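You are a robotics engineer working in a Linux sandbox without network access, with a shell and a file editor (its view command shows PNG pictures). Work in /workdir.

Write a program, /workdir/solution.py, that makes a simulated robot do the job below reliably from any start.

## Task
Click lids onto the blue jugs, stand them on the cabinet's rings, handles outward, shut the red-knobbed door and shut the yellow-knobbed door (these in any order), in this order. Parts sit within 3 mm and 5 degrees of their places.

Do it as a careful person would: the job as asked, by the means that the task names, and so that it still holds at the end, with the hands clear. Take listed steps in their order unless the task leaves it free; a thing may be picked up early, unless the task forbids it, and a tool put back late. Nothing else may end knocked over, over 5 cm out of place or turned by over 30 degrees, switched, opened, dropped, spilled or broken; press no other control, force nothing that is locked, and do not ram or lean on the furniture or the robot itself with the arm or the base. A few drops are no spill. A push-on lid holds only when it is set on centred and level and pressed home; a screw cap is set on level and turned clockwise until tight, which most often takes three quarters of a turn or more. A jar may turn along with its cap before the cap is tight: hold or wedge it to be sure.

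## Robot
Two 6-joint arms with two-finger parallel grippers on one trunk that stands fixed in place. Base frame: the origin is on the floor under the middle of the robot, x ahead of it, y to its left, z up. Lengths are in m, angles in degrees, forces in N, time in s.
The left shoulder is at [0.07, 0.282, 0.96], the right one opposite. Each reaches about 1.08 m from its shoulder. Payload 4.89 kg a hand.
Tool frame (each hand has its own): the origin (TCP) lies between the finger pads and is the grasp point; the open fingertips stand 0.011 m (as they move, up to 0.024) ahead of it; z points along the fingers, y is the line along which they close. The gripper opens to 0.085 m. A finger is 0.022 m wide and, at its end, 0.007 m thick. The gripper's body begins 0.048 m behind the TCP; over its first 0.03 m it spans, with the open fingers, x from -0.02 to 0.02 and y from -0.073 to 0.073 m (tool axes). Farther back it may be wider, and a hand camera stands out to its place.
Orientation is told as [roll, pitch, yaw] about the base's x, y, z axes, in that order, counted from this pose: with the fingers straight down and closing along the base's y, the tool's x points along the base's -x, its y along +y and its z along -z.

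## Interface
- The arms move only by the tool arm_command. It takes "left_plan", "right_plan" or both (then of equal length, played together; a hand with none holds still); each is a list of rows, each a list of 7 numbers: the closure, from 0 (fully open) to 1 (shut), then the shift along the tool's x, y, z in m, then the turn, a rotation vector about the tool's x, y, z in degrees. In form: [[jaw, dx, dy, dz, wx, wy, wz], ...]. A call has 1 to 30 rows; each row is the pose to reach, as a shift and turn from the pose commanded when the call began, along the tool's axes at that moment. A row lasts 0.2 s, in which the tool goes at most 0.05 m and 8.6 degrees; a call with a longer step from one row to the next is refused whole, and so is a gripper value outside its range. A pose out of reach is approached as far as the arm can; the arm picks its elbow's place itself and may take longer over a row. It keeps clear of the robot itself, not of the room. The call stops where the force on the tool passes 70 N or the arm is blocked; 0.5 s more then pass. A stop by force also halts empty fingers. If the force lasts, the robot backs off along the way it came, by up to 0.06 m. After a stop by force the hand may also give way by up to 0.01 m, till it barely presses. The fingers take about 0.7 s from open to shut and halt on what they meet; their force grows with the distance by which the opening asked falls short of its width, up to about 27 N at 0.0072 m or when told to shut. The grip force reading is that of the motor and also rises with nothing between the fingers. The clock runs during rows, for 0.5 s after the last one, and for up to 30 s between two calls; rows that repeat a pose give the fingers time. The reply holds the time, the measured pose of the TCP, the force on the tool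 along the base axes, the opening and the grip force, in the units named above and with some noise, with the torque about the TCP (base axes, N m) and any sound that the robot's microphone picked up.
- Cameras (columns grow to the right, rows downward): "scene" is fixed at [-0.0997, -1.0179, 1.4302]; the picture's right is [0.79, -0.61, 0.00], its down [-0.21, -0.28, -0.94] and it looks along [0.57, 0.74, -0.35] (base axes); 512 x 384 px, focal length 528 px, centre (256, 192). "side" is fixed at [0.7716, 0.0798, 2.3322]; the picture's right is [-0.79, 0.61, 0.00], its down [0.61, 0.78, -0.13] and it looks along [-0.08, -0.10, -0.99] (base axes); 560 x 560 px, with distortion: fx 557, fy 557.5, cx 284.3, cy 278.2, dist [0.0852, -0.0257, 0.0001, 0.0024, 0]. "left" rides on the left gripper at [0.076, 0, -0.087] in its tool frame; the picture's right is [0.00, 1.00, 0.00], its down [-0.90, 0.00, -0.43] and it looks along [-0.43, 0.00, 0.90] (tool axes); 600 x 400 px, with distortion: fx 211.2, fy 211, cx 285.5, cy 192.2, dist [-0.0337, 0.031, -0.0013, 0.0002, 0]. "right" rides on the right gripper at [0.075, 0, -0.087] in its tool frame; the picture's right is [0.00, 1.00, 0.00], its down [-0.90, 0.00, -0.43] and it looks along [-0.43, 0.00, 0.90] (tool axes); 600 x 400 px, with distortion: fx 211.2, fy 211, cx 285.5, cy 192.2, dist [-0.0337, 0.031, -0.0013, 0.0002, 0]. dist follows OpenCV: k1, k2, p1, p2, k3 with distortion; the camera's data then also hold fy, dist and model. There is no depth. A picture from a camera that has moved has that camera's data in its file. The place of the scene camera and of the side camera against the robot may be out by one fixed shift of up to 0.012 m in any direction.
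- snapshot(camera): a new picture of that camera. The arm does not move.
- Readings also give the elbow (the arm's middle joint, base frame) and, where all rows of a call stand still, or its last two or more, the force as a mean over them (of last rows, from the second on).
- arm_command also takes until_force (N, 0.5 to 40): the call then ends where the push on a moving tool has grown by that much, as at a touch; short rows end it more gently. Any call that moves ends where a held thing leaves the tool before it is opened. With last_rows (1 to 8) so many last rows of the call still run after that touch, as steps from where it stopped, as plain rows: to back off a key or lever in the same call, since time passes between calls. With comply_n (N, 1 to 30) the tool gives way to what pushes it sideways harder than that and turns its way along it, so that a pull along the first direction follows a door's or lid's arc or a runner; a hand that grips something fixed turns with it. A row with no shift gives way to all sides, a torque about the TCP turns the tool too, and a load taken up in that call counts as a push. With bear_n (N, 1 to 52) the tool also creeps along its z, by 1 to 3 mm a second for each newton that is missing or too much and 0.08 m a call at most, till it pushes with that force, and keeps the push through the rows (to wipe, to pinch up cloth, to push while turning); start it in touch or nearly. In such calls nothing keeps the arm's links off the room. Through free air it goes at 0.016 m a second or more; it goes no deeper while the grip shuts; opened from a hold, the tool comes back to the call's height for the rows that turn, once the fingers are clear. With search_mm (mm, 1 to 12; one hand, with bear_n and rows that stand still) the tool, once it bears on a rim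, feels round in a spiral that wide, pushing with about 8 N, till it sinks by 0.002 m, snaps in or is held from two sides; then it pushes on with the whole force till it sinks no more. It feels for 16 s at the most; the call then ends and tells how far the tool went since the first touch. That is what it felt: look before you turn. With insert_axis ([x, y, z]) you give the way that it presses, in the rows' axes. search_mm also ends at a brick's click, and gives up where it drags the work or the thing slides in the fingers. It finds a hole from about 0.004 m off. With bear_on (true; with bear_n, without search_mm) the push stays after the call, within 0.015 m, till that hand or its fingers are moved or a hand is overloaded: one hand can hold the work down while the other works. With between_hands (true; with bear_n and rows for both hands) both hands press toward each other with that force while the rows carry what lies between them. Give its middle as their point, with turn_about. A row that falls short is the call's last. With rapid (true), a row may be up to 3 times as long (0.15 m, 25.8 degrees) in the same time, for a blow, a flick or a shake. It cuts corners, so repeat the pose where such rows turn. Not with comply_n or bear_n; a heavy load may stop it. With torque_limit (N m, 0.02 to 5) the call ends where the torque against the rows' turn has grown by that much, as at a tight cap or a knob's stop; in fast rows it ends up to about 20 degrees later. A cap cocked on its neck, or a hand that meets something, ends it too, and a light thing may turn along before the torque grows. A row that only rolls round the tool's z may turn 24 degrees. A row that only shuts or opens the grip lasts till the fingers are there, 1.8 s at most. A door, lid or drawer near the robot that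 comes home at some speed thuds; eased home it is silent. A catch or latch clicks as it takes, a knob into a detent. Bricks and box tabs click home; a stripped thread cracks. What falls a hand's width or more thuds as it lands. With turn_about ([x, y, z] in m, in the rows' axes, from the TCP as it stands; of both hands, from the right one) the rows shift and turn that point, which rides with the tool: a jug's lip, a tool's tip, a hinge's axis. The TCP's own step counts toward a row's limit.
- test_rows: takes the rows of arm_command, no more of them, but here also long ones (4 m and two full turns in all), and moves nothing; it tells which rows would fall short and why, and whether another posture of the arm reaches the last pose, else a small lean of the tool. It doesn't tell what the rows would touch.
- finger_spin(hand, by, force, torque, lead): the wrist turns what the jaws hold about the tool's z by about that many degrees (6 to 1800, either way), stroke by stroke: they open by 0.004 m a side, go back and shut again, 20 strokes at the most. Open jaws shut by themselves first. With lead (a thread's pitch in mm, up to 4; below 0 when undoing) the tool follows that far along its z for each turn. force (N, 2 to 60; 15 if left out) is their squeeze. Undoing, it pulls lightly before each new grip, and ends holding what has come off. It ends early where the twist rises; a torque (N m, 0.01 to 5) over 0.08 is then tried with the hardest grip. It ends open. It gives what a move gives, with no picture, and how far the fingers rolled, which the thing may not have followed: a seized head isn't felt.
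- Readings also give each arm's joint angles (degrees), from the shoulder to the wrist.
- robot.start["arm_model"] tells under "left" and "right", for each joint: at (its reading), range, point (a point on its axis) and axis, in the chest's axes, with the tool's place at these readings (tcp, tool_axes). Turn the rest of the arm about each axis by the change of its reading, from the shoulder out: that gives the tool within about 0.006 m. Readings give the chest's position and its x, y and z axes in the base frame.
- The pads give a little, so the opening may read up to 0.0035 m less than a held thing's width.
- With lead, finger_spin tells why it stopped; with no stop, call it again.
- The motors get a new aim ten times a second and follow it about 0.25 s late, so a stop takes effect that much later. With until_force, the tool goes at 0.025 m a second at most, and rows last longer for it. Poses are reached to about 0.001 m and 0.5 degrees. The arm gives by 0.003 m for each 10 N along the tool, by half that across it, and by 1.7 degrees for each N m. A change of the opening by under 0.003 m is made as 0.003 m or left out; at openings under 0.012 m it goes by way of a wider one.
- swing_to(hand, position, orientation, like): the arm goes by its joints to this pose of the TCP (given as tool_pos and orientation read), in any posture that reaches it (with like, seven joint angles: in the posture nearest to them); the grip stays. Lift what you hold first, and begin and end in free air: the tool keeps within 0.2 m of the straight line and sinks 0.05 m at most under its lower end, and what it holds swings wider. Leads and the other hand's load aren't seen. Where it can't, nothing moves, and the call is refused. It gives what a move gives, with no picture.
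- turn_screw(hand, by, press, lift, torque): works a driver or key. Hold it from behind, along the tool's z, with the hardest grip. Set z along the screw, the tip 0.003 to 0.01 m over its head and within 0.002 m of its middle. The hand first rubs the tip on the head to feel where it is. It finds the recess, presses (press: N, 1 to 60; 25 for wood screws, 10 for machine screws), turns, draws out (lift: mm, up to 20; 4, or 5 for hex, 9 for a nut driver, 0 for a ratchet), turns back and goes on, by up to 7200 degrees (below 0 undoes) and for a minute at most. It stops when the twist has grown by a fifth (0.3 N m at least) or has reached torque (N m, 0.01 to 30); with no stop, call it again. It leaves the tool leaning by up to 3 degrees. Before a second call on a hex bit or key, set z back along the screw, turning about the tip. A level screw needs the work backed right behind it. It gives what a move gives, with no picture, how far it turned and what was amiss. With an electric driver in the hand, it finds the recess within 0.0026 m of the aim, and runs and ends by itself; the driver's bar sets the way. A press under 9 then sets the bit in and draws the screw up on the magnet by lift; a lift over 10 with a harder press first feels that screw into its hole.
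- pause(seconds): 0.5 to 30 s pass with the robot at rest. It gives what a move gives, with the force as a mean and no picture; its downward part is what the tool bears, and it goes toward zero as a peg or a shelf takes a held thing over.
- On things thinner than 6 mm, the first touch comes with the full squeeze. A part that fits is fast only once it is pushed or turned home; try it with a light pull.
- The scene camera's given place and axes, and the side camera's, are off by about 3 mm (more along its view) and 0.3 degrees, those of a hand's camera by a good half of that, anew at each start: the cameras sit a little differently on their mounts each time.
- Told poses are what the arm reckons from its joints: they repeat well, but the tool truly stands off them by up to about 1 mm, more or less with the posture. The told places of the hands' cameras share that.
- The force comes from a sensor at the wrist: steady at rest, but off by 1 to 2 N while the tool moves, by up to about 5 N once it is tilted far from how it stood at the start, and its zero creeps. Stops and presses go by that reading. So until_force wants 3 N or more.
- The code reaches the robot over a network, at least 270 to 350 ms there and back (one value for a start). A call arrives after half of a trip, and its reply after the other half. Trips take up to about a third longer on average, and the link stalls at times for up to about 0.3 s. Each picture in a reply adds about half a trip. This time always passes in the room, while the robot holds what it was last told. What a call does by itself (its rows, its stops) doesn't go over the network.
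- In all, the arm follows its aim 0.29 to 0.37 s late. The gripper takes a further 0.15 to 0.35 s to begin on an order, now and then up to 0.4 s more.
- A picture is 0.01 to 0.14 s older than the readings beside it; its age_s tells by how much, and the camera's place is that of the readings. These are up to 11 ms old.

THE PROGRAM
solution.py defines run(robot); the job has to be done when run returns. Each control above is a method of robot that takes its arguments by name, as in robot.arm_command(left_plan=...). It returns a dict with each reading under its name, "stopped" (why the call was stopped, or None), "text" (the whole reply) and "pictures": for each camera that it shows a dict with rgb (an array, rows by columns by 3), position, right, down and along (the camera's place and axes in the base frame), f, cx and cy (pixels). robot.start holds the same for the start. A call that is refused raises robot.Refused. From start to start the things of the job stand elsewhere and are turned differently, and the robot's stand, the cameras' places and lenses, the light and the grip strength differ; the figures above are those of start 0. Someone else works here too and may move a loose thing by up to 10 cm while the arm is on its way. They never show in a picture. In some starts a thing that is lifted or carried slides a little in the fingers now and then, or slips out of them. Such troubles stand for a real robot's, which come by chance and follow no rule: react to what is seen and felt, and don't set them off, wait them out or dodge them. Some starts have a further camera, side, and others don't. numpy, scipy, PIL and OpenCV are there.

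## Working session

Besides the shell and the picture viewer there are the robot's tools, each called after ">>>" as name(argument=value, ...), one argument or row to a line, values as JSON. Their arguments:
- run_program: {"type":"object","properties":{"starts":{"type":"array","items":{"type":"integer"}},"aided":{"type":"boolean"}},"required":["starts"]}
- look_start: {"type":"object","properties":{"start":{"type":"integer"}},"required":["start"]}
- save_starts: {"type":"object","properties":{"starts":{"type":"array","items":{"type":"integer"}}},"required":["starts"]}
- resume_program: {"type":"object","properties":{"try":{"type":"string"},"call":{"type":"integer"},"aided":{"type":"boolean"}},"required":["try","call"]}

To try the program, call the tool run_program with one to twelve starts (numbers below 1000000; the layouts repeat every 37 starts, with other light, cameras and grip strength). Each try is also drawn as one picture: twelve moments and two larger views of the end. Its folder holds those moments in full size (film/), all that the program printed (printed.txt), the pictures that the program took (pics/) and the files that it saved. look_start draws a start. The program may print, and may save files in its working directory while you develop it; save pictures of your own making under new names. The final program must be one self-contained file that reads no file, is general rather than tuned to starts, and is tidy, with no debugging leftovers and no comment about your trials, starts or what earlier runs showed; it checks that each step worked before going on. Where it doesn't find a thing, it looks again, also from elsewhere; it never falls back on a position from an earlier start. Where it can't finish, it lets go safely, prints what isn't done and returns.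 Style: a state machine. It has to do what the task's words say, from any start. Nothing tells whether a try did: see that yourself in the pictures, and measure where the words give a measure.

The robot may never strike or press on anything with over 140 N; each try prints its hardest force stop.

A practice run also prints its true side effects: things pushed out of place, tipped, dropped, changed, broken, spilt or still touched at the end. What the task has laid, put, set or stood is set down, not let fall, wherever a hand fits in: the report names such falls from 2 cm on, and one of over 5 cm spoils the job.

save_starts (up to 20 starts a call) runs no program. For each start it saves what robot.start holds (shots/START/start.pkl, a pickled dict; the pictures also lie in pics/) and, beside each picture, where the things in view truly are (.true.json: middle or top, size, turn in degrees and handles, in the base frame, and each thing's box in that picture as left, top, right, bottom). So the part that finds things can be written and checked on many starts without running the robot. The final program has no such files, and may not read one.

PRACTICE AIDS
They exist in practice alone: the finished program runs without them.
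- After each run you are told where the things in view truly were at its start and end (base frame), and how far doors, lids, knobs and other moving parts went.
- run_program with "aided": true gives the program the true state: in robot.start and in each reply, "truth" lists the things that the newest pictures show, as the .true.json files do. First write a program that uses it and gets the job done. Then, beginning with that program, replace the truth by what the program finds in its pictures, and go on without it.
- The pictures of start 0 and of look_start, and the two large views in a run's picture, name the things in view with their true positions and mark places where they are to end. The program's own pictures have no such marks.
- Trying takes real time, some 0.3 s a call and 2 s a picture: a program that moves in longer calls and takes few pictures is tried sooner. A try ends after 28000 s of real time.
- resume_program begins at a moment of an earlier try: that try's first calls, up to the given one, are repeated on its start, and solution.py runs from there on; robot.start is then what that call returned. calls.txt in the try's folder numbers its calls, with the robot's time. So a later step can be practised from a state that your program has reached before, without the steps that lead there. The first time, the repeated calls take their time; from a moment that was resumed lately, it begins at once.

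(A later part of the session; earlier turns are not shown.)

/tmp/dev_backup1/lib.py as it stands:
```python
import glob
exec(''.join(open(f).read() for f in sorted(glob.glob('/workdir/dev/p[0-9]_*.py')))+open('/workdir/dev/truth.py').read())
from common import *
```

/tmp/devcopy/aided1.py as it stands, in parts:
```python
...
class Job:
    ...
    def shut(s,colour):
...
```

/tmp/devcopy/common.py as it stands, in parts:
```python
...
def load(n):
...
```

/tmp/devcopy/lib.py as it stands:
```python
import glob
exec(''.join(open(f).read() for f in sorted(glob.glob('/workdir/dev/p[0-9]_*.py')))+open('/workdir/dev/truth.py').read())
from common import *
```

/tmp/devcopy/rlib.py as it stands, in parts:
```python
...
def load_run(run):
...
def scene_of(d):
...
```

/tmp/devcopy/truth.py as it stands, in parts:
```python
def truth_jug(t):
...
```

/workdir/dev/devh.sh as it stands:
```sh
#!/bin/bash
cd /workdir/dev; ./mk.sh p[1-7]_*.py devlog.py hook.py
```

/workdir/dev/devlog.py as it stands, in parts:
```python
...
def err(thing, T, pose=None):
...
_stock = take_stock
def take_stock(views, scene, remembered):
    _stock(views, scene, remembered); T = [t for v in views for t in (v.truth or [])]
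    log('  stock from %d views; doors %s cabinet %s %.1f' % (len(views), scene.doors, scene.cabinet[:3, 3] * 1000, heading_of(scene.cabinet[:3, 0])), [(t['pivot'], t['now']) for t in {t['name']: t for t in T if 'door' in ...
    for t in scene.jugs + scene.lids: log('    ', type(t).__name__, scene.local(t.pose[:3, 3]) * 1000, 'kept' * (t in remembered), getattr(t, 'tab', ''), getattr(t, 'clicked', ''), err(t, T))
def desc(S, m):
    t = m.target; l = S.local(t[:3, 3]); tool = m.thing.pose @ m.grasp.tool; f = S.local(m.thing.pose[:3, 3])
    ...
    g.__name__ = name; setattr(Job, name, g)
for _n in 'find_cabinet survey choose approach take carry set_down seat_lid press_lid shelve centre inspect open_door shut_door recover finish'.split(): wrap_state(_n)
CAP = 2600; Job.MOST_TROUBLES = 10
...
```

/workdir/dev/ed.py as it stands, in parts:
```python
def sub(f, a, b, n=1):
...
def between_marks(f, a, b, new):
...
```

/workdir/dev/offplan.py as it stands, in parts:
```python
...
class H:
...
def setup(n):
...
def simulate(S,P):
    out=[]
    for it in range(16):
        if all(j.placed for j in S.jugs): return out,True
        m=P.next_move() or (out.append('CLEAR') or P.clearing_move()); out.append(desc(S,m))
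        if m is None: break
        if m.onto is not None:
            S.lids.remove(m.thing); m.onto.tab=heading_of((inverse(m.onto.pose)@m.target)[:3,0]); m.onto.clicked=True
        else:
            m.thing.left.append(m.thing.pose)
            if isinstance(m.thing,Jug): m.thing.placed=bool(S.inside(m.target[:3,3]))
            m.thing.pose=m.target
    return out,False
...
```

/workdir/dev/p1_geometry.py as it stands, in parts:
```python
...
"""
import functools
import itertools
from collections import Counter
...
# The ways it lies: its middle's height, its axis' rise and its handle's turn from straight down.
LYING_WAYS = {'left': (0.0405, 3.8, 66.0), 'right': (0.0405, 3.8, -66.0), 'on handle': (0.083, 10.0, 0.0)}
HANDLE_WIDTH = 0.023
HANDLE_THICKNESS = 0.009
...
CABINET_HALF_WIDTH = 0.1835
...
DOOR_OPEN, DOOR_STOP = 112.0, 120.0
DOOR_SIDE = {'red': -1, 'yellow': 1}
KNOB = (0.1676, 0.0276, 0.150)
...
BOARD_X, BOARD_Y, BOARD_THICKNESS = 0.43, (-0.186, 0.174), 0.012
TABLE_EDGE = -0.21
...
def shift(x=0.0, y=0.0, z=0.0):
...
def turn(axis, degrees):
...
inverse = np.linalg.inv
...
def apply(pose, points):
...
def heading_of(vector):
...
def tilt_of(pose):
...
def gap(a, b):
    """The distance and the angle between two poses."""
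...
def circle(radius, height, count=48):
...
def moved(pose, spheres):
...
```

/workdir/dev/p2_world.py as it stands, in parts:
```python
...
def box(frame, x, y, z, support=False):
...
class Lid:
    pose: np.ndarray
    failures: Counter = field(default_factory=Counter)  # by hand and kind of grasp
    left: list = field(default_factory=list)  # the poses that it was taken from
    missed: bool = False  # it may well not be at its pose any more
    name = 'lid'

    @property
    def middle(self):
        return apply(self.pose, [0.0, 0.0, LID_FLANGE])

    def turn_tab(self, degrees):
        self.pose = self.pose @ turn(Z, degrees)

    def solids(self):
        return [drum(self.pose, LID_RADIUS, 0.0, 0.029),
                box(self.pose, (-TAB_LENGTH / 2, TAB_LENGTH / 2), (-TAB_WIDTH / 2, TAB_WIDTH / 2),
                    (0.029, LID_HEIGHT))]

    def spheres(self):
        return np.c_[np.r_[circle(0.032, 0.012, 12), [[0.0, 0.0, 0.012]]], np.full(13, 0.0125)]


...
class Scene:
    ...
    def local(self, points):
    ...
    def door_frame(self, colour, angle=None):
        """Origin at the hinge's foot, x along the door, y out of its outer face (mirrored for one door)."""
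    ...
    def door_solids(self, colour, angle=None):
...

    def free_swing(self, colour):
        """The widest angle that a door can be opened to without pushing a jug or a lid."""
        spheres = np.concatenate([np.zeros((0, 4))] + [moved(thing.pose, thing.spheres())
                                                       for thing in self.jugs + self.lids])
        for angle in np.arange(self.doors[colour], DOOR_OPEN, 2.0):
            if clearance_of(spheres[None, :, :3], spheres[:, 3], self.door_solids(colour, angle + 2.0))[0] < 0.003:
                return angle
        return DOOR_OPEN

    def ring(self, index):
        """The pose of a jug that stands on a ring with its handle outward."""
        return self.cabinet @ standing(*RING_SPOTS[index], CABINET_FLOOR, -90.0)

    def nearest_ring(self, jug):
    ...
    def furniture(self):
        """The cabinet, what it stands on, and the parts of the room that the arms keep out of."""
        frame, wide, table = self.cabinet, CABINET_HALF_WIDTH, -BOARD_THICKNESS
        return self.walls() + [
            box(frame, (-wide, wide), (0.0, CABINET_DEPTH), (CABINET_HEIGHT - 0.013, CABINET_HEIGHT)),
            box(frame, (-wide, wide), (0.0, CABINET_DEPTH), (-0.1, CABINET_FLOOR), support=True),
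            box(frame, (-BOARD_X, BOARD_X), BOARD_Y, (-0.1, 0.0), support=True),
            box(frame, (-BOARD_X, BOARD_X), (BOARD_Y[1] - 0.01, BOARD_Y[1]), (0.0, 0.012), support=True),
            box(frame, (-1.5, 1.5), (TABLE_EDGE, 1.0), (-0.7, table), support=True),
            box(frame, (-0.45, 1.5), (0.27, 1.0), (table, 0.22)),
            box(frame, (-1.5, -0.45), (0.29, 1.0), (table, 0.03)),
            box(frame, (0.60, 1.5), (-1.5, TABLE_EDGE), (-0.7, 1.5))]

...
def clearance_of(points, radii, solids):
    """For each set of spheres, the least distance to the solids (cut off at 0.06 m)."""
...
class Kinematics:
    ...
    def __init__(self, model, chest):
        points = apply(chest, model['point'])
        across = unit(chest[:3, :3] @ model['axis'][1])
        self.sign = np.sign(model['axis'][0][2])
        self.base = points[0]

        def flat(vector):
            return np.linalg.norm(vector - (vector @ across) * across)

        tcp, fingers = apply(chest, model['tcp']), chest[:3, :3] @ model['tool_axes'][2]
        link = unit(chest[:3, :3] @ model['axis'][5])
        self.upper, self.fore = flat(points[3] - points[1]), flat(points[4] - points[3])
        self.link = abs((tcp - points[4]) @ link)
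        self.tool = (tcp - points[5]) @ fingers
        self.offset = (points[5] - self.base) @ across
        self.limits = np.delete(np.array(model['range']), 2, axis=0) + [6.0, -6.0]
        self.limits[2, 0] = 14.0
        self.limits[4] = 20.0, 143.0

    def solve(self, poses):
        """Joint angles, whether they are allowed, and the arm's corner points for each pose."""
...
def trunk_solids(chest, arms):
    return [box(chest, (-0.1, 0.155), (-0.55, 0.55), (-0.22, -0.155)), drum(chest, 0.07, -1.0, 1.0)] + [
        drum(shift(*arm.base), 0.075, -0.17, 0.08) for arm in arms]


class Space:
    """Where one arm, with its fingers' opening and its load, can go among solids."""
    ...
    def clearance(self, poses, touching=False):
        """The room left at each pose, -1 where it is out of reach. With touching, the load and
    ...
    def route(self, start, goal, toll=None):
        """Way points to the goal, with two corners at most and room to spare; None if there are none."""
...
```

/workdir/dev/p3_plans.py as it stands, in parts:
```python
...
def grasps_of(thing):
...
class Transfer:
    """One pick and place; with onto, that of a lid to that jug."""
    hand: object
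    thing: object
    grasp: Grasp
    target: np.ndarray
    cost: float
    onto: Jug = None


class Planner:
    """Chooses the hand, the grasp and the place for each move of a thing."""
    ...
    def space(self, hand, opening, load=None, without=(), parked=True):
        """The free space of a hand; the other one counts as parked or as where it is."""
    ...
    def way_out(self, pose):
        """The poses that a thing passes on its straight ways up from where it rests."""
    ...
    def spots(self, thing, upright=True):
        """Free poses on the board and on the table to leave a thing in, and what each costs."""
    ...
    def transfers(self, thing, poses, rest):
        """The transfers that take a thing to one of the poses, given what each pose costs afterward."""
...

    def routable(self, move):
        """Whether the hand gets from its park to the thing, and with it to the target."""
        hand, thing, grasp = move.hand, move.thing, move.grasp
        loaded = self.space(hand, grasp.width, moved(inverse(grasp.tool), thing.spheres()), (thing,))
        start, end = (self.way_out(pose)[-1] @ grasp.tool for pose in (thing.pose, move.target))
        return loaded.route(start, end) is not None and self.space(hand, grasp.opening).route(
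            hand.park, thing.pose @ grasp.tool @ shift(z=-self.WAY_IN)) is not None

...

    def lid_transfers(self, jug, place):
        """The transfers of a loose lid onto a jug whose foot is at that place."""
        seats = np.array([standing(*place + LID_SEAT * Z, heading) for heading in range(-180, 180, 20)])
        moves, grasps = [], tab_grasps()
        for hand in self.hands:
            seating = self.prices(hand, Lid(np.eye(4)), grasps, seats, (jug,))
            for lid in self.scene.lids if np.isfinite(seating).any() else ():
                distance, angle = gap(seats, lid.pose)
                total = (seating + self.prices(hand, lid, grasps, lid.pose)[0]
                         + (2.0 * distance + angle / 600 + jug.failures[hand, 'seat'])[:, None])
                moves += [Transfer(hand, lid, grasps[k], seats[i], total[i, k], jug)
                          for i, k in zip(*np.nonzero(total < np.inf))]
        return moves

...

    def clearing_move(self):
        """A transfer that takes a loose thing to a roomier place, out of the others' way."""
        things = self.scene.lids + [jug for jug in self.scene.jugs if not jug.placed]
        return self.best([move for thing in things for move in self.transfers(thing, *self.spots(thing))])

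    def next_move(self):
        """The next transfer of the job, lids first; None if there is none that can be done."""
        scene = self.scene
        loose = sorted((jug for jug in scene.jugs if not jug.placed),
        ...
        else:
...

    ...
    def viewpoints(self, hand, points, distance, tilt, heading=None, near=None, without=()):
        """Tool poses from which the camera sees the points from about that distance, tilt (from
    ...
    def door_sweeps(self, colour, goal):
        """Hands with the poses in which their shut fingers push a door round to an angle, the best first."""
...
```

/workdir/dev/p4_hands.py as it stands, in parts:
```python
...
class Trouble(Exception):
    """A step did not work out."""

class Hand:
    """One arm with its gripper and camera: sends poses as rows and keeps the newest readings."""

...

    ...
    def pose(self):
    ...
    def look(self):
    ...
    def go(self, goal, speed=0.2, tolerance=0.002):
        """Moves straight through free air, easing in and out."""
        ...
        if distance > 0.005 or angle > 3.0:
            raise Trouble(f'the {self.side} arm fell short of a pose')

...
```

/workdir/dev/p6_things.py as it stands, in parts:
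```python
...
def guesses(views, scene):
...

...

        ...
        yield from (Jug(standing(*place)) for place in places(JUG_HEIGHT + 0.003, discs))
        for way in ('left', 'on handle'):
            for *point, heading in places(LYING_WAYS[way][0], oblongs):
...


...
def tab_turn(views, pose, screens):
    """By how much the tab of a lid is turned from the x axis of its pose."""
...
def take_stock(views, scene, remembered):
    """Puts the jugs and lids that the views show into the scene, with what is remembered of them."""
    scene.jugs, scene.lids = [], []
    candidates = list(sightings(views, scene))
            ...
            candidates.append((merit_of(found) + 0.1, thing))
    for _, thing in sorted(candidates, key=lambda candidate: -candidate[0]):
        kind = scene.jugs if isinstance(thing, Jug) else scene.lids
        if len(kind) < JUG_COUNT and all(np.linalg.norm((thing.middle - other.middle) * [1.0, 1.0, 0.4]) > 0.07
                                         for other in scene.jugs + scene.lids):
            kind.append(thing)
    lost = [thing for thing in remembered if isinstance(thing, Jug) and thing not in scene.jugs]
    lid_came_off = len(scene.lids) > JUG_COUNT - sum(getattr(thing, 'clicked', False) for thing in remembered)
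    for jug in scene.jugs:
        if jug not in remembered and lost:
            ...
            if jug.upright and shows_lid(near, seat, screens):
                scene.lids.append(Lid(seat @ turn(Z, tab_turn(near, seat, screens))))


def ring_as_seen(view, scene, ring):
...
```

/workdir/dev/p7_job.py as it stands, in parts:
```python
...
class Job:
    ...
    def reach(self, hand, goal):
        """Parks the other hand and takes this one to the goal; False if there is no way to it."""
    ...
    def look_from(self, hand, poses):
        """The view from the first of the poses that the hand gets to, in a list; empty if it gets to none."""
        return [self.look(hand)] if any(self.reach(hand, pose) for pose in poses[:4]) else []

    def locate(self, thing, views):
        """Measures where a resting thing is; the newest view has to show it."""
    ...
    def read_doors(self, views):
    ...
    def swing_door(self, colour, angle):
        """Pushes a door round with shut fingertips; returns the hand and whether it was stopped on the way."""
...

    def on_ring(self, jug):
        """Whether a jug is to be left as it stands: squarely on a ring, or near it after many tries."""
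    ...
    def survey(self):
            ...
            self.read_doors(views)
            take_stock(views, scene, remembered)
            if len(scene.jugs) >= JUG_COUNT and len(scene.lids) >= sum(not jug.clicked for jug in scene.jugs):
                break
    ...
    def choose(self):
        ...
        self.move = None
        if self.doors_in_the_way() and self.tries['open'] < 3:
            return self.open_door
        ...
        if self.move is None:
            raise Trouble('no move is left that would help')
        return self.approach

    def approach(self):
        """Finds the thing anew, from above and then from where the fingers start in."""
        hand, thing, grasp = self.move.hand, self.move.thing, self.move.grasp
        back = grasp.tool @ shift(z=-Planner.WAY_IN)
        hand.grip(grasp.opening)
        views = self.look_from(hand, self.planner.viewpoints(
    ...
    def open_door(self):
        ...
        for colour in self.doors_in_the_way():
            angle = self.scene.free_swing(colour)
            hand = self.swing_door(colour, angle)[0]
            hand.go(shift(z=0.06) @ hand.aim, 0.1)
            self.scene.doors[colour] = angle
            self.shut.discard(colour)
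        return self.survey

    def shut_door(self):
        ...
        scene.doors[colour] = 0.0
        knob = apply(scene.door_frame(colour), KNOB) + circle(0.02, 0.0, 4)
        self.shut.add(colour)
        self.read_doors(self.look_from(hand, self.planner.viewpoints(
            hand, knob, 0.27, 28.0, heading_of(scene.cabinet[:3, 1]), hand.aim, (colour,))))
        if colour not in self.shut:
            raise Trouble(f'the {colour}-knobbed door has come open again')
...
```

```bash
cd /workdir/dev; cat > q19.py <<'EOF'
from offplan import *
import re,pickle
np.set_printoptions(precision=3, suppress=True, linewidth=200)
S,P=setup(0)
for run in ('021_start0','021_start135'):
  for side,swing,extra,qs,poses,t in pickle.load(open('/workdir/runs/%s/out.pkl'%run,'rb')):
    K=P.hands[side=='right'].kinematics
    m=re.search(r'row (\d+)',t)
    ang,ok,c=K.solve(poses)
    if not m: 
        if run[-1]=='0' and not extra: print(side,swing,extra,'free; last elbow end',c[-1,1]); 
        continue
    k=int(m.group(1))-1
    print(run[-3:],side,swing,extra,'row',k,'lift %.0f'%qs[k][1],ok[k],'elbow end',c[k,1],'before',c[k-1,1],re.search(r'\(row \d+: ([^;]*)',t).group(1) if '(row' in t else t[:200])
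EOF
python3 q19.py
```

```text
rt0 left -110 0 row 28 lift -58 False elbow end [0.31  0.128 1.185] before [0.306 0.137 1.201] the arm would meet the robot's body
rt0 left -110 25 row 21 lift -40 True elbow end [0.281 0.207 1.283] before [0.276 0.22  1.295] the arm would meet the robot's body
rt0 left -100 0 row 28 lift -58 False elbow end [0.255 0.089 1.185] before [0.253 0.099 1.201] the arm would meet the robot's body
rt0 left -100 25 row 21 lift -40 True elbow end [0.24  0.172 1.283] before [0.238 0.186 1.295] the arm would meet the robot's body
rt0 left -90 0 row 28 lift -58 False elbow end [0.195 0.06  1.185] before [0.194 0.07  1.2  ] the arm would meet the robot's body
rt0 left -90 25 row 21 lift -40 True elbow end [0.194 0.144 1.283] before [0.194 0.159 1.295] the arm would meet the robot's body
rt0 left -80 0 row 28 lift -58 False elbow end [0.13  0.042 1.185] before [0.132 0.052 1.2  ] the arm would meet the robot's body
rt0 left -80 25 row 21 lift -40 True elbow end [0.144 0.125 1.283] before [0.147 0.139 1.295] the arm would meet the robot's body
rt0 left -70 0 row 27 lift -56 True elbow end [0.067 0.045 1.2  ] before [0.07  0.055 1.216] the arm would meet the robot's body
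rt0 left -70 25 row 21 lift -40 True elbow end [0.092 0.115 1.283] before [0.097 0.128 1.295] the arm would meet the robot's body
rt0 left -60 0 row 28 lift -58 False elbow end [-0.004  0.041  1.185] before [0.001 0.05  1.2  ] the arm would meet the robot's body
rt0 left -60 25 row 21 lift -40 True elbow end [0.038 0.114 1.283] before [0.045 0.126 1.295] the arm would meet the robot's body
rt0 left -50 0 row 26 lift -53 True elbow end [-0.055  0.074  1.216] before [-0.048  0.083  1.23 ] the arm would meet the robot's body
rt0 left -50 25 row 21 lift -40 True elbow end [-0.015  0.122  1.283] before [-0.005  0.133  1.295] the arm would meet the robot's body
rt0 left -40 0 row 26 lift -53 True elbow end [-0.114  0.099  1.216] before [-0.105  0.107  1.23 ] the arm would meet the robot's body
rt0 left -40 25 row 21 lift -40 True elbow end [-0.065  0.14   1.283] before [-0.054  0.149  1.295] the arm would meet the robot's body
rt0 left -30 0 row 28 lift -58 False elbow end [-0.185  0.124  1.185] before [-0.176  0.129  1.2  ] the arm would meet the robot's body
rt0 left -30 25 row 21 lift -40 True elbow end [-0.112  0.166  1.283] before [-0.1    0.173  1.295] the arm would meet the robot's body
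rt0 left -20 0 row 28 lift -58 False elbow end [-0.233  0.171  1.185] before [-0.223  0.174  1.2  ] the arm would meet the robot's body
rt0 left -20 25 row 21 lift -40 True elbow end [-0.154  0.2    1.283] before [-0.14   0.205  1.295] the arm would meet the robot's body
rt0 left -10 0 row 28 lift -58 False elbow end [-0.272  0.225  1.185] before [-0.262  0.227  1.2  ] the arm would meet the robot's body
rt0 left -10 25 row 21 lift -40 True elbow end [-0.189  0.24   1.283] before [-0.175  0.243  1.295] the arm would meet the robot's body
rt0 left 0 0 row 28 lift -58 False elbow end [-0.3    0.286  1.185] before [-0.29   0.286  1.2  ] the arm would meet the robot's body
rt0 left 0 25 row 21 lift -40 True elbow end [-0.216  0.286  1.283] before [-0.202  0.286  1.295] the arm would meet the robot's body
rt0 right -110 0 row 28 lift -58 False elbow end [ 0.309 -0.127  1.185] before [ 0.306 -0.136  1.201] the arm would meet the robot's body
rt0 right -110 25 row 21 lift -40 True elbow end [ 0.28  -0.206  1.283] before [ 0.275 -0.22   1.295] the arm would meet the robot's body
rt0 right -100 0 row 28 lift -58 False elbow end [ 0.254 -0.088  1.185] before [ 0.253 -0.098  1.201] the arm would meet the robot's body
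rt0 right -100 25 row 21 lift -40 True elbow end [ 0.24  -0.171  1.283] before [ 0.237 -0.185  1.295] the arm would meet the robot's body
rt0 right -90 0 row 28 lift -58 False elbow end [ 0.194 -0.059  1.185] before [ 0.194 -0.069  1.201] the arm would meet the robot's body
rt0 right -90 25 row 21 lift -40 True elbow end [ 0.194 -0.144  1.283] before [ 0.194 -0.158  1.295] the arm would meet the robot's body
rt0 right -80 0 row 28 lift -58 False elbow end [ 0.129 -0.041  1.185] before [ 0.131 -0.051  1.201] the arm would meet the robot's body
rt0 right -80 25 row 21 lift -40 True elbow end [ 0.144 -0.125  1.283] before [ 0.147 -0.139  1.295] the arm would meet the robot's body
rt0 right -70 0 row 27 lift -56 True elbow end [ 0.066 -0.045  1.201] before [ 0.07  -0.055  1.216] the arm would meet the robot's body
rt0 right -70 25 row 21 lift -40 True elbow end [ 0.091 -0.115  1.283] before [ 0.096 -0.128  1.295] the arm would meet the robot's body
rt0 right -60 0 row 28 lift -58 False elbow end [-0.004 -0.041  1.185] before [ 0.001 -0.049  1.201] the arm would meet the robot's body
rt0 right -60 25 row 21 lift -40 True elbow end [ 0.038 -0.114  1.283] before [ 0.045 -0.126  1.295] the arm would meet the robot's body
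rt0 right -50 0 row 26 lift -53 True elbow end [-0.056 -0.074  1.216] before [-0.048 -0.082  1.23 ] the arm would meet the robot's body
rt0 right -50 25 row 21 lift -40 True elbow end [-0.015 -0.122  1.283] before [-0.005 -0.133  1.295] the arm would meet the robot's body
rt0 right -40 0 row 26 lift -53 True elbow end [-0.114 -0.099  1.216] before [-0.105 -0.106  1.23 ] the arm would meet the robot's body
rt0 right -40 25 row 21 lift -40 True elbow end [-0.065 -0.14   1.283] before [-0.054 -0.149  1.295] the arm would meet the robot's body
rt0 right -30 0 row 28 lift -58 False elbow end [-0.185 -0.124  1.185] before [-0.176 -0.129  1.201] the arm would meet the robot's body
rt0 right -30 25 row 21 lift -40 True elbow end [-0.112 -0.166  1.283] before [-0.099 -0.173  1.295] the arm would meet the robot's body
rt0 right -20 0 row 28 lift -58 False elbow end [-0.233 -0.171  1.185] before [-0.223 -0.174  1.201] the arm would meet the robot's body
rt0 right -20 25 row 21 lift -40 True elbow end [-0.153 -0.199  1.283] before [-0.14  -0.204  1.295] the arm would meet the robot's body
rt0 right -10 0 row 28 lift -58 False elbow end [-0.272 -0.225  1.185] before [-0.262 -0.227  1.201] the arm would meet the robot's body
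rt0 right -10 25 row 21 lift -40 True elbow end [-0.188 -0.24   1.283] before [-0.174 -0.242  1.295] the arm would meet the robot's body
rt0 right 0 0 row 28 lift -58 False elbow end [-0.3   -0.286  1.185] before [-0.29  -0.286  1.201] the arm would meet the robot's body
rt0 right 0 25 row 21 lift -40 True elbow end [-0.216 -0.286  1.283] before [-0.201 -0.286  1.295] the arm would meet the robot's body
135 left -110 0 row 28 lift -58 False elbow end [0.31  0.128 1.184] before [0.307 0.137 1.2  ] the arm would meet the robot's body
135 left -110 25 row 21 lift -40 True elbow end [0.281 0.206 1.283] before [0.276 0.22  1.294] the arm would meet the robot's body
135 left -100 0 row 28 lift -58 False elbow end [0.255 0.088 1.184] before [0.253 0.098 1.2  ] the arm would meet the robot's body
135 left -100 25 row 21 lift -40 True elbow end [0.24  0.171 1.283] before [0.238 0.185 1.294] the arm would meet the robot's body
135 left -90 0 row 28 lift -58 False elbow end [0.195 0.06  1.185] before [0.195 0.07  1.2  ] the arm would meet the robot's body
135 left -90 25 row 21 lift -40 True elbow end [0.194 0.144 1.283] before [0.194 0.158 1.294] the arm would meet the robot's body
135 left -80 0 row 28 lift -58 False elbow end [0.13  0.042 1.185] before [0.132 0.052 1.2  ] the arm would meet the robot's body
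135 left -80 25 row 21 lift -40 True elbow end [0.144 0.125 1.283] before [0.147 0.139 1.294] the arm would meet the robot's body
135 left -70 0 row 27 lift -56 True elbow end [0.066 0.045 1.2  ] before [0.07  0.055 1.215] the arm would meet the robot's body
135 left -70 25 row 21 lift -40 True elbow end [0.092 0.115 1.283] before [0.096 0.128 1.294] the arm would meet the robot's body
135 left -60 0 row 28 lift -58 False elbow end [-0.004  0.041  1.185] before [0.001 0.05  1.2  ] the arm would meet the robot's body
135 left -60 25 row 21 lift -40 True elbow end [0.038 0.114 1.283] before [0.045 0.126 1.295] the arm would meet the robot's body
135 left -50 0 row 26 lift -53 True elbow end [-0.056  0.074  1.215] before [-0.048  0.083  1.23 ] the arm would meet the robot's body
135 left -50 25 row 21 lift -40 True elbow end [-0.015  0.122  1.283] before [-0.006  0.133  1.295] the arm would meet the robot's body
135 left -40 0 row 26 lift -53 True elbow end [-0.114  0.099  1.216] before [-0.105  0.107  1.23 ] the arm would meet the robot's body
135 left -40 25 row 21 lift -40 True elbow end [-0.066  0.14   1.283] before [-0.055  0.149  1.295] the arm would meet the robot's body
135 left -30 0 row 28 lift -58 False elbow end [-0.186  0.124  1.185] before [-0.177  0.129  1.201] the arm would meet the robot's body
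135 left -30 25 row 21 lift -40 True elbow end [-0.112  0.166  1.283] before [-0.1    0.173  1.295] the arm would meet the robot's body
135 left -20 0 row 28 lift -58 False elbow end [-0.233  0.172  1.185] before [-0.224  0.175  1.201] the arm would meet the robot's body
135 left -20 25 row 21 lift -40 True elbow end [-0.154  0.2    1.283] before [-0.14   0.205  1.295] the arm would meet the robot's body
135 left -10 0 row 28 lift -58 False elbow end [-0.272  0.226  1.185] before [-0.262  0.228  1.201] the arm would meet the robot's body
135 left -10 25 row 21 lift -40 True elbow end [-0.189  0.241  1.283] before [-0.175  0.243  1.295] the arm would meet the robot's body
135 left 0 0 row 28 lift -58 False elbow end [-0.3    0.287  1.185] before [-0.29   0.287  1.201] the arm would meet the robot's body
135 left 0 25 row 21 lift -40 True elbow end [-0.216  0.287  1.283] before [-0.202  0.287  1.295] the arm would meet the robot's body
135 right -110 0 row 28 lift -58 False elbow end [ 0.309 -0.127  1.186] before [ 0.305 -0.137  1.201] the arm would meet the robot's body
135 right -110 25 row 21 lift -40 True elbow end [ 0.28  -0.207  1.284] before [ 0.275 -0.22   1.295] the arm would meet the robot's body
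135 right -100 0 row 28 lift -58 False elbow end [ 0.254 -0.088  1.186] before [ 0.253 -0.098  1.201] the arm would meet the robot's body
135 right -100 25 row 21 lift -40 True elbow end [ 0.24  -0.172  1.284] before [ 0.237 -0.186  1.295] the arm would meet the robot's body
135 right -90 0 row 28 lift -58 False elbow end [ 0.194 -0.06   1.186] before [ 0.194 -0.07   1.201] the arm would meet the robot's body
135 right -90 25 row 21 lift -40 True elbow end [ 0.194 -0.144  1.284] before [ 0.194 -0.159  1.295] the arm would meet the robot's body
135 right -80 0 row 28 lift -58 False elbow end [ 0.13  -0.042  1.186] before [ 0.131 -0.052  1.201] the arm would meet the robot's body
135 right -80 25 row 21 lift -40 True elbow end [ 0.144 -0.125  1.284] before [ 0.147 -0.139  1.295] the arm would meet the robot's body
135 right -70 0 row 27 lift -56 True elbow end [ 0.066 -0.045  1.201] before [ 0.07  -0.055  1.216] the arm would meet the robot's body
135 right -70 25 row 21 lift -40 True elbow end [ 0.092 -0.115  1.284] before [ 0.097 -0.128  1.295] the arm would meet the robot's body
135 right -60 0 row 28 lift -58 False elbow end [-0.004 -0.041  1.185] before [ 0.001 -0.049  1.201] the arm would meet the robot's body
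135 right -60 25 row 21 lift -40 True elbow end [ 0.039 -0.114  1.284] before [ 0.046 -0.126  1.295] the arm would meet the robot's body
135 right -50 0 row 26 lift -53 True elbow end [-0.055 -0.073  1.216] before [-0.048 -0.082  1.23 ] the arm would meet the robot's body
135 right -50 25 row 21 lift -40 True elbow end [-0.014 -0.122  1.283] before [-0.005 -0.133  1.295] the arm would meet the robot's body
135 right -40 0 row 26 lift -53 True elbow end [-0.113 -0.099  1.216] before [-0.105 -0.106  1.23 ] the arm would meet the robot's body
135 right -40 25 row 21 lift -40 True elbow end [-0.065 -0.14   1.283] before [-0.054 -0.149  1.295] the arm would meet the robot's body
135 right -30 0 row 28 lift -58 False elbow end [-0.185 -0.123  1.185] before [-0.176 -0.128  1.201] the arm would meet the robot's body
135 right -30 25 row 21 lift -40 True elbow end [-0.112 -0.165  1.283] before [-0.099 -0.173  1.295] the arm would meet the robot's body
135 right -20 0 row 28 lift -58 False elbow end [-0.232 -0.17   1.185] before [-0.223 -0.173  1.2  ] the arm would meet the robot's body
135 right -20 25 row 21 lift -40 True elbow end [-0.153 -0.199  1.283] before [-0.14  -0.204  1.295] the arm would meet the robot's body
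135 right -10 0 row 28 lift -58 False elbow end [-0.271 -0.224  1.185] before [-0.261 -0.226  1.2  ] the arm would meet the robot's body
135 right -10 25 row 21 lift -40 True elbow end [-0.188 -0.239  1.283] before [-0.174 -0.242  1.295] the arm would meet the robot's body
135 right 0 0 row 28 lift -58 False elbow end [-0.3   -0.285  1.185] before [-0.29  -0.285  1.2  ] the arm would meet the robot's body
135 right 0 25 row 21 lift -40 True elbow end [-0.216 -0.285  1.283] before [-0.202 -0.285  1.295] the arm would meet the robot's body
```

```bash
cd /workdir/dev; cat rlib.py stock.py; cat > e1.py <<'EOF'
from ed import *
sub('p2_world.py','''        self.limits[2, 0] = 14.0
''','''        self.limits[1:3, 0] = -45.0, 14.0
''')
sub('p4_hands.py','''class Hand:
''','''class Shortfall(Trouble):
    """An arm came only part of the way to a pose."""


class Hand:
''')
sub('p4_hands.py',"raise Trouble(f'the {self.side} arm fell short of a pose')","raise Shortfall(f'the {self.side} arm fell short of a pose')")
sub('p7_job.py','''        return [self.look(hand)] if any(self.reach(hand, pose) for pose in poses[:4]) else []
''','''        with contextlib.suppress(Shortfall):
            if not any(self.reach(hand, pose) for pose in poses[:4]):
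                return []
        return [self.look(hand)]
''')
sub('p1_geometry.py','import functools\n','import contextlib\nimport functools\n')
EOF
python3 e1.py; cat > q20.py <<'EOF'
from offplan import *
import re,pickle
S,P=setup(0); S.jugs=[];S.lids=[]
for side,swing,extra,qs,poses,t in pickle.load(open('/workdir/runs/021_start0/out.pkl','rb')):
    h=P.hands[side=='right']; k=int(re.search(r'row (\d+)',t).group(1))-1
    sp=Space(h.kinematics,[],P.trunk,0.0)
    if side=='left' and swing in(-100,-40,0): print(swing,extra,sp.clearance(poses[k-4:k+1]).round(3))
EOF
python3 q20.py
```

```text
from vlib import *
import glob
class RH:
    def __init__(s,side): s.side=side
def load_run(run):
    D=pickle.load(open(f'/workdir/runs/{run}/dump.pkl','rb'))
    F=sorted([f for f in glob.glob(f'/workdir/runs/{run}/pics/*.png') if '/000_' not in f],key=lambda f:int(f.split('/')[-1].split('_')[0]))
    if len(F)!=len(D): print('pics',len(F),'records',len(D))
    for d,f in zip(D,F): d['file']=f; assert d['side'] in f
    return {d['n']:d for d in D}
def rgb_of(run,d):
    return cv2.imread(d['file'])[...,::-1].copy()
def view_of(run,d,mount=None):
    h=RH(d['side']); h.pose=d['tool']; h.width=d['width']; h.mount=d['mount'] if mount is None else mount
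    p=dict(d['pic']); p['rgb']=rgb_of(run,d); v=View(p,h); v.rgb=p['rgb']; v.truth=d['truth']; v.d=d; v.n=d['n']; return v
def scene_of(d):
    S=Scene(d['cabinet'],dict(d['doors'])); thing=None
    for t in d['things']:
        o=Lid(t['pose']) if t['kind']=='Lid' else Jug(t['pose'],t['tab'],t['clicked'])
        (S.lids if t['kind']=='Lid' else S.jugs).append(o)
        if t['id']==d['thing']: thing=o
    return S,thing
# replays every survey of the runs from scratch and compares with the truth
from rlib import *
from multiprocessing import Pool
def surveys(run):
    D=list(load_run(run).values()); out=[]; cur=[]
    for k,d in enumerate(D):
        if d['state']=='survey': cur.append(d)
        elif cur: out.append((cur,d)); cur=[]
    if cur: out.append((cur,cur[-1]))
    return out
def one(a):
    run,k=a; ds,nxt=surveys(run)[k]; A=list(load_run(run).values())
    mounts={d['side']:d['mount'] for d in A if d['state'] not in('survey','find_cabinet')}
    V=[view_of(run,d,mounts.get(d['side'])) for d in ds]; S=Scene(nxt['cabinet'],dict(nxt['doors'])); t=time.time()
    take_stock(V,S,[]); T={(x['name'],tuple(np.round(x['centre'],2))):x for d in ds for x in d['truth'] if x['name'] in('small blue jug','blue lid')}.values()
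    out=[]; J=[x for x in T if 'jug' in x['name']]; L=[x for x in T if 'lid' in x['name']]
    for j in S.jugs:
        c=apply(j.pose,[0.0178,0,0.0735]); x=min(J,key=lambda x:np.linalg.norm(x['centre']-c)); e=np.linalg.norm(c-x['centre'])*1000; h=np.linalg.norm(apply(j.pose,[0.0805,0,0.093])-x['handles'][0])*1000
        out.append('%s%s %.0f/%.0f'%('BAD ' if max(e,h/2)>7 else '','J' if j.upright else 'ly',e,h))
    for l in S.lids:
        e=min(np.linalg.norm(apply(l.pose,[0,0,0.023])-x['centre']) for x in L)*1000; out.append('%sL %.0f'%('BAD ' if e>6 else '',e))
    miss=len(S.jugs)<3 or len(S.lids)<3
    return '%s %d n%d %.0fs %s'%(run,k,len(V),time.time()-t,'MISS' if miss else ''),out
if __name__=='__main__':
    jobs=[(r.split('/')[-1],k) for a in sys.argv[1:] for r in sorted(glob.glob('/workdir/runs/'+a+'*')) for k in range(len(surveys(r.split('/')[-1])))]
    with Pool(2) as p:
        for h,o in p.imap(one,jobs): print(h,' | '.join(o),flush=True)
-100 0 [-1. -1. -1. -1. -1.]
-100 25 [0.06  0.06  0.049 0.032 0.016]
-40 0 [ 0.06 -1.   -1.   -1.   -1.  ]
-40 25 [0.06  0.06  0.049 0.032 0.015]
0 0 [-1. -1. -1. -1. -1.]
0 25 [0.06  0.06  0.049 0.032 0.015]
```

```bash
cd /workdir/dev; sed -i 's/drum(shift(\*arm.base), 0.075, -0.17, 0.08)/drum(shift(*arm.base), 0.095, -0.17, 0.1)/' p2_world.py; cat > rplan.py <<'EOF'
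from rlib import *
from offplan import H,desc,simulate,load
def planner_of(run,n=None):
    D=load_run(run); d=D[max(D) if n is None else n]; S,_=scene_of(d)
    for j in S.jugs: j.placed=bool(j.upright and gap(S.nearest_ring(j),j.pose)[0]<0.005)
    s,_=load(int(run.split('start')[1])%37); hands=[H('left',s),H('right',s)]
    return S,Planner(S,hands,trunk_solids(shift(*s['chest position']),[h.kinematics for h in hands])),D
def why(P,j,kinds=None):
    for h in P.hands:
        for g in grasps_of(j):
            if kinds and g.kind not in kinds: continue
            t=j.pose@g.tool; sp=P.space(h,g.opening,without=(j,))
            r=sp.clearance(np.array([t,P.way_out(j.pose)[-1]@g.tool,t@shift(z=-0.06),t@shift(z=-0.03)]),True)
            if r.max()>-1: print(h.side,g.kind,'lean %.0f head %.0f'%(180-tilt_of(t),heading_of(t[:3,2])),(r*1000).round())
EOF
python3 - <<'EOF'
from rplan import *
S,P,D=planner_of('019_start124',max(n for n,d in load_run('019_start124').items() if len(d['things'])>=3))
j=[j for j in S.jugs if not j.placed][0]; print(S.local(j.pose[:3,3]),heading_of((inverse(S.cabinet)@j.pose)[:3,0]),j.tab,S.doors,j.pose[:3,3])
why(P,j)
EOF
```

```text
[ 0.29 -0.11  0.  ] 144.77108182698365 -87.0 {'red': 110.55160795698615, 'yellow': 103.90274777743637} [ 0.95 -0.27  0.72]
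left flat lean 60 head 10 [-1000. -1000.   -36. -1000.]
left flat lean 60 head 10 [-1000. -1000.   -36. -1000.]
left shelve lean 65 head -80 [-1000. -1000.   -56. -1000.]
right flat lean 120 head 10 [-1000.   -56.   -73.   -68.]
right flat lean 105 head 10 [-41. -14. -44. -43.]
right flat lean 90 head 10 [-12. -12.  -1. -11.]
right flat lean 75 head 10 [-14. -14.  -2. -12.]
right flat lean 60 head 10 [-16. -15.  -6. -12.]
right flat lean 45 head 10 [-13. -13. -11. -18.]
right flat lean 35 head 10 [-23. -22. -15. -15.]
right handle lean 10 head -80 [  -36. -1000. -1000. -1000.]
right handle lean 10 head -80 [  -36. -1000. -1000. -1000.]
right tab lean 0 head 0 [    9. -1000. -1000. -1000.]
right tab lean 15 head 13 [-8.  5.  8. -0.]
right tab lean 28 head 13 [-12.  -3.  -4. -13.]
right tab lean 40 head 13 [-28. -10. -12. -18.]
right tab lean 0 head 0 [    9. -1000. -1000. -1000.]
right tab lean 15 head 13 [-8.  5.  8. -0.]
right tab lean 28 head 13 [-13.  -3.  -4. -13.]
```

```bash
cd /workdir/dev; cat > e1.py <<'EOF'
from ed import *
sub('p1_geometry.py',"""LYING_WAYS = {'left': (0.0405, 3.8, 66.0), 'right': (0.0405, 3.8, -66.0), 'on handle': (0.083, 10.0, 0.0)}""",
"""LYING_WAYS = {'left': (0.0405, 3.8, 66.0), 'right': (0.0405, 3.8, -66.0),
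              'on handle': (0.083, 10.0, 0.0), 'propped': (0.077, 45.0, 0.0)}""")
sub('p6_things.py',"for way in ('left', 'on handle'):","for way in ('left', 'on handle', 'propped'):")
between_marks('p2_world.py','''    def free_swing(self, colour):''','''    def ring(self, index):''','''    def free_swing(self, colour, goal=DOOR_OPEN):
        """The angle nearest to the goal that a door can be swung to without pushing a jug or a lid."""
        spheres = np.concatenate([np.zeros((0, 4))] + [moved(thing.pose, thing.spheres())
                                                       for thing in self.jugs + self.lids])
        angles = np.linspace(self.doors[colour], goal, 30)
        rooms = np.array([clearance_of(spheres[None, :, :3], spheres[:, 3], self.door_solids(colour, angle))[0]
                          for angle in angles])
        pushing = (rooms[1:] < 0.003) & (rooms[1:] < rooms[:-1])
        return angles[pushing.argmax()] if pushing.any() else goal

''')
sub('p2_world.py','''        frame, wide, table = self.cabinet, CABINET_HALF_WIDTH, -BOARD_THICKNESS
''','''        frame, wide, table = self.cabinet, CABINET_HALF_WIDTH, -BOARD_THICKNESS
        back = max([0.27] + [self.local(thing.middle)[1] + 0.12 for thing in self.jugs + self.lids])
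''')
sub('p2_world.py','''            box(frame, (-0.45, 1.5), (0.27, 1.0), (table, 0.22)),
            box(frame, (-1.5, -0.45), (0.29, 1.0), (table, 0.03)),
''','''            box(frame, (-0.45, 1.5), (back, 1.0), (table, 0.22)),
            box(frame, (-1.5, -0.45), (back + 0.02, 1.0), (table, 0.03)),
''')
sub('p3_plans.py','''    """One pick and place; with onto, that of a lid to that jug."""''','''    """One pick and place."""''')
sub('p3_plans.py','''    onto: Jug = None
''','''    onto: Jug = None  # the jug that a lid goes onto
    door: tuple = None  # a door that has to make way first, and the angle for it
''')
between_marks('p3_plans.py','''    def routable(self, move):''','''    def lid_transfers(''','''    def overhang(self, move):
        """How much nearer to the table's edge than it has to the load comes on its way; None if there is no way."""
        hand, thing, grasp = move.hand, move.thing, move.grasp
        loaded = self.space(hand, grasp.width, moved(inverse(grasp.tool), thing.spheres()), (thing,))
        start, end = (self.way_out(pose)[-1] @ grasp.tool for pose in (thing.pose, move.target))
        way = loaded.route(start, end, self.scene.edge_toll)
        if way is None or self.space(hand, grasp.opening).route(
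                hand.park, thing.pose @ grasp.tool @ shift(z=-self.WAY_IN)) is None:
            return None
        middle = apply(inverse(thing.pose @ grasp.tool), thing.middle)
        depths = [self.scene.local(apply(pose, middle))[1] for pose in [start, *way]]
        return min(depths[0], depths[-1], TABLE_EDGE + 0.06) - min(depths)

    def best(self, moves, sequel=None):
        """The cheapest move that can be routed, over the table if possible, and after which a sequel finds a move."""
        misses, second_best = Counter(), None
        for move in sorted(moves, key=lambda move: move.cost):
            grasp, target = (move.hand, move.thing, move.grasp), move.target.tobytes()
            if misses[grasp] >= 2 or misses[target] or sum(misses.values()) >= 20:
                continue
            overhang = self.overhang(move)
            if overhang is None or (overhang > 0.01 and second_best):
                misses[grasp] += 1 if overhang is None else 2
                continue
            before, move.thing.pose = move.thing.pose, move.target
            leads_on = sequel is None or sequel() is not None
            move.thing.pose = before
            if not leads_on:
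                misses[target] += 2
            elif overhang > 0.01:
                misses[grasp], second_best = 2, move
            else:
                return move
        return second_best

''')
between_marks('p3_plans.py','''    def clearing_move(self):''','''    def next_move(self):''','''    def moves_aside(self, thing):
        """The transfers of a thing to the free places; to lie there if it can't be stood up."""
        moves = self.transfers(thing, *self.spots(thing))
        return moves if moves or thing.upright else self.transfers(thing, *self.spots(thing, upright=False))

    def freeing_move(self, thing):
        """A transfer of a thing that becomes possible once the door beside it is swung."""
        scene = self.scene
        colour = next(colour for colour, side in DOOR_SIDE.items() if side * scene.local(thing.middle)[0] >= 0.0)
        for goal in (85.0, 65.0, 45.0, DOOR_STOP - 2.0):
            before, angle = scene.doors[colour], scene.free_swing(colour, goal)
            scene.doors[colour] = angle
            move = self.best(self.moves_aside(thing))
            scene.doors[colour] = before
            if move is not None and self.door_sweeps(colour, angle):
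                return replace(move, door=(colour, angle))
        return None

    def clearing_move(self):
        """A transfer that takes a loose thing to a roomier place, first of all one that is hemmed in."""
        things = self.scene.lids + [jug for jug in self.scene.jugs if not jug.placed]
        moves = [self.best(self.moves_aside(thing)) for thing in things]
        freeing = (self.freeing_move(thing) for thing, move in zip(things, moves) if move is None)
        return next(filter(None, freeing), None) or min(filter(None, moves), key=lambda move: move.cost, default=None)

''')
sub('p2_world.py','''    name = 'lid'

''','''    name = 'lid'
    upright = True

''')
sub('p7_job.py','''            raise Trouble('no move is left that would help')
        return self.approach
''','''            raise Trouble('no move is left that would help')
        return self.approach if self.move.door is None else self.make_way

    def make_way(self):
        """Swings a door away from the thing that is to be taken."""
        self.leave_door_at(*self.move.door)
        return self.approach
''')
sub('p7_job.py','''            angle = self.scene.free_swing(colour)
            hand = self.swing_door(colour, angle)[0]
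            hand.go(shift(z=0.06) @ hand.aim, 0.1)
            self.scene.doors[colour] = angle
            self.shut.discard(colour)
        return self.survey
''','''            self.leave_door_at(colour, self.scene.free_swing(colour))
        return self.choose
''')
sub('p7_job.py','''    def on_ring(self, jug):''','''    def check_door(self, hand, colour):
        """Takes a look at a door's knob to see how the door stands."""
        knob = apply(self.scene.door_frame(colour), KNOB) + circle(0.02, 0.0, 4)
        self.read_doors(self.look_from(hand, self.planner.viewpoints(
            hand, knob, 0.27, 28.0, heading_of(self.scene.cabinet[:3, 1]), hand.aim, (colour,))))

    def leave_door_at(self, colour, angle):
        hand, touched = self.swing_door(colour, angle)
        hand.go(shift(z=0.06) @ hand.aim, 0.1)
        self.scene.doors[colour] = angle
        self.shut.discard(colour)
        self.check_door(hand, colour)
        if touched or abs(self.scene.doors[colour] - angle) > 8.0:
            raise Trouble(f'the {colour}-knobbed door did not swing as far as it should')

    def on_ring(self, jug):''')
sub('p7_job.py','''        knob = apply(scene.door_frame(colour), KNOB) + circle(0.02, 0.0, 4)
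        self.shut.add(colour)
        self.read_doors(self.look_from(hand, self.planner.viewpoints(
            hand, knob, 0.27, 28.0, heading_of(scene.cabinet[:3, 1]), hand.aim, (colour,))))
''','''        self.shut.add(colour)
        self.check_door(hand, colour)
''')
sub('p7_job.py',"self.tries['open'] < 3","self.tries['open'] < 4")
sub('p7_job.py','''            take_stock(views, scene, remembered)
            if len(scene.jugs)''','''            doubtful = take_stock(views, scene, remembered)
            if doubtful:
                views += [view for thing in doubtful for view in self.close_looks(thing)]
                take_stock(views, scene, remembered)
            if len(scene.jugs)''')
sub('p7_job.py','''    def locate(self, thing, views):''','''    def close_looks(self, thing):
        """Views of a thing from near by and from two sides, by the hand that is nearer to it."""
        hand = min(self.hands, key=lambda hand: np.linalg.norm(hand.kinematics.base - thing.middle))
        away = heading_of(thing.middle - hand.kinematics.base)
        return [view for side in (50.0, -50.0) for view in self.look_from(hand, self.planner.viewpoints(
            hand, thing.middle + circle(0.045, 0.0, 8), 0.3, 20.0, away + side, without=(thing,)))]

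    def locate(self, thing, views):''')
sub('p6_things.py','''    """Puts the jugs and lids that the views show into the scene, with what is remembered of them."""
''','''    """Puts the jugs and lids that the views show into the scene, with what is remembered of them;
    returns those that call for a closer look."""
''')
sub('p6_things.py','''    for _, thing in sorted(candidates, key=lambda candidate: -candidate[0]):
''','''    doubtful = []
    for merit, thing in sorted(candidates, key=lambda candidate: -candidate[0]):
''')
sub('p6_things.py','''            kind.append(thing)
''','''            kind.append(thing)
            if thing not in remembered and (merit < 0.55 or not thing.upright):
                doubtful.append(thing)
''')
sub('p6_things.py','''                scene.lids.append(Lid(seat @ turn(Z, tab_turn(near, seat, screens))))
''','''                scene.lids.append(Lid(seat @ turn(Z, tab_turn(near, seat, screens))))
    return doubtful
''')
sub('devlog.py',"    _stock(views, scene, remembered); T =","    R = _stock(views, scene, remembered); T =")
sub('devlog.py',"getattr(t, 'clicked', ''), err(t, T))\n","getattr(t, 'clicked', ''), 'DOUBT' * (t in R), err(t, T))\n    return R\n")
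sub('devlog.py',"inspect open_door shut_door","inspect make_way open_door shut_door")
sub('offplan.py',"        if m is None: break\n","        if m is None: break\n        if m.door: out.append('DOOR %s %.0f'%m.door)\n        if (S.doors.update({m.door[0]:m.door[1]}) if m.door else 0) or P.overhang(m)>0.01: out[-1]+='!EDGE'\n        if m.door: S.doors[m.door[0]]=112.0\n")
EOF
python3 e1.py; export OMP_NUM_THREADS=1; (python3 - > c0.txt 2>&1 <<'EOF'
from rplan import *
for run in ('019_start124','019_start130','018_start75'):
    S,P,D=planner_of(run,max(n for n,d in load_run(run).items() if len(d['things'])>=3))
    if '130' in run:
        j=[j for j in S.jugs if not j.placed][0]; T=[t for d in list(D.values())[-16:] for t in d['truth'] if t['name']=='small blue jug' and t['tilt']>30]; j.pose=truth_jug(T[0])
    t=time.time(); print(run,simulate(S,P),time.time()-t,flush=True)
EOF
) & timeout 550 python3 offplan.py 18 25 4 1 > c1.txt 2>&1; wait; cat c0.txt c1.txt
```

```text
019_start124 (['CLEAR', 'r-tab15>15(0.37,-0.13)', 'DOOR yellow 85', 'r-tab28>28(0.11,-0.09)', 'r-RING65'], True) 6.630106210708618
019_start130 (['l-body18>68(-0.37,0.08)', 'r-RING65'], True) 6.441760540008545
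018_start75 (['r-body32>33(-0.55,-0.15,lie)', 'l-rim74>15(-0.56,-0.12)', 'r-LID0', 'l-tab0>0(-0.11,-0.08)', 'r-RING65', 'l-tab0>0(-0.11,-0.08)', 'r-RING65', 'l-tab0>0(-0.11,-0.08)', 'r-RING65'], True) 38.58334183692932
18 OK 9 34s r-LID0 r-LID15 r-LID15 r-tab15>15(0.37,-0.06) l-tab0>0(-0.11,-0.09) r-RING65 l-tab0>0(-0.11,-0.09) r-RING65 r-RING65
25 OK 9 23s r-LID0 r-LID15 l-handle10>10(-0.11,-0.08) r-LID0 r-RING65 r-tab28>28(0.00,-0.08) r-RING65 l-tab0>0(-0.37,-0.06) r-RING65
4 OK 9 23s r-LID15 r-LID15 r-LID0 l-tab15>15(0.00,-0.08) r-RING65 r-tab28>28(0.11,-0.08) r-RING65 l-tab0>0(-0.37,-0.06) r-RING65
1 OK 10 26s r-LID0 r-LID15 r-rim30>30(0.00,-0.09) r-LID0 l-tab0>0(0.00,-0.09) r-RING65 l-tab0>0(-0.11,-0.09) r-RING65 l-tab0>0(-0.11,-0.09) r-RING65
```

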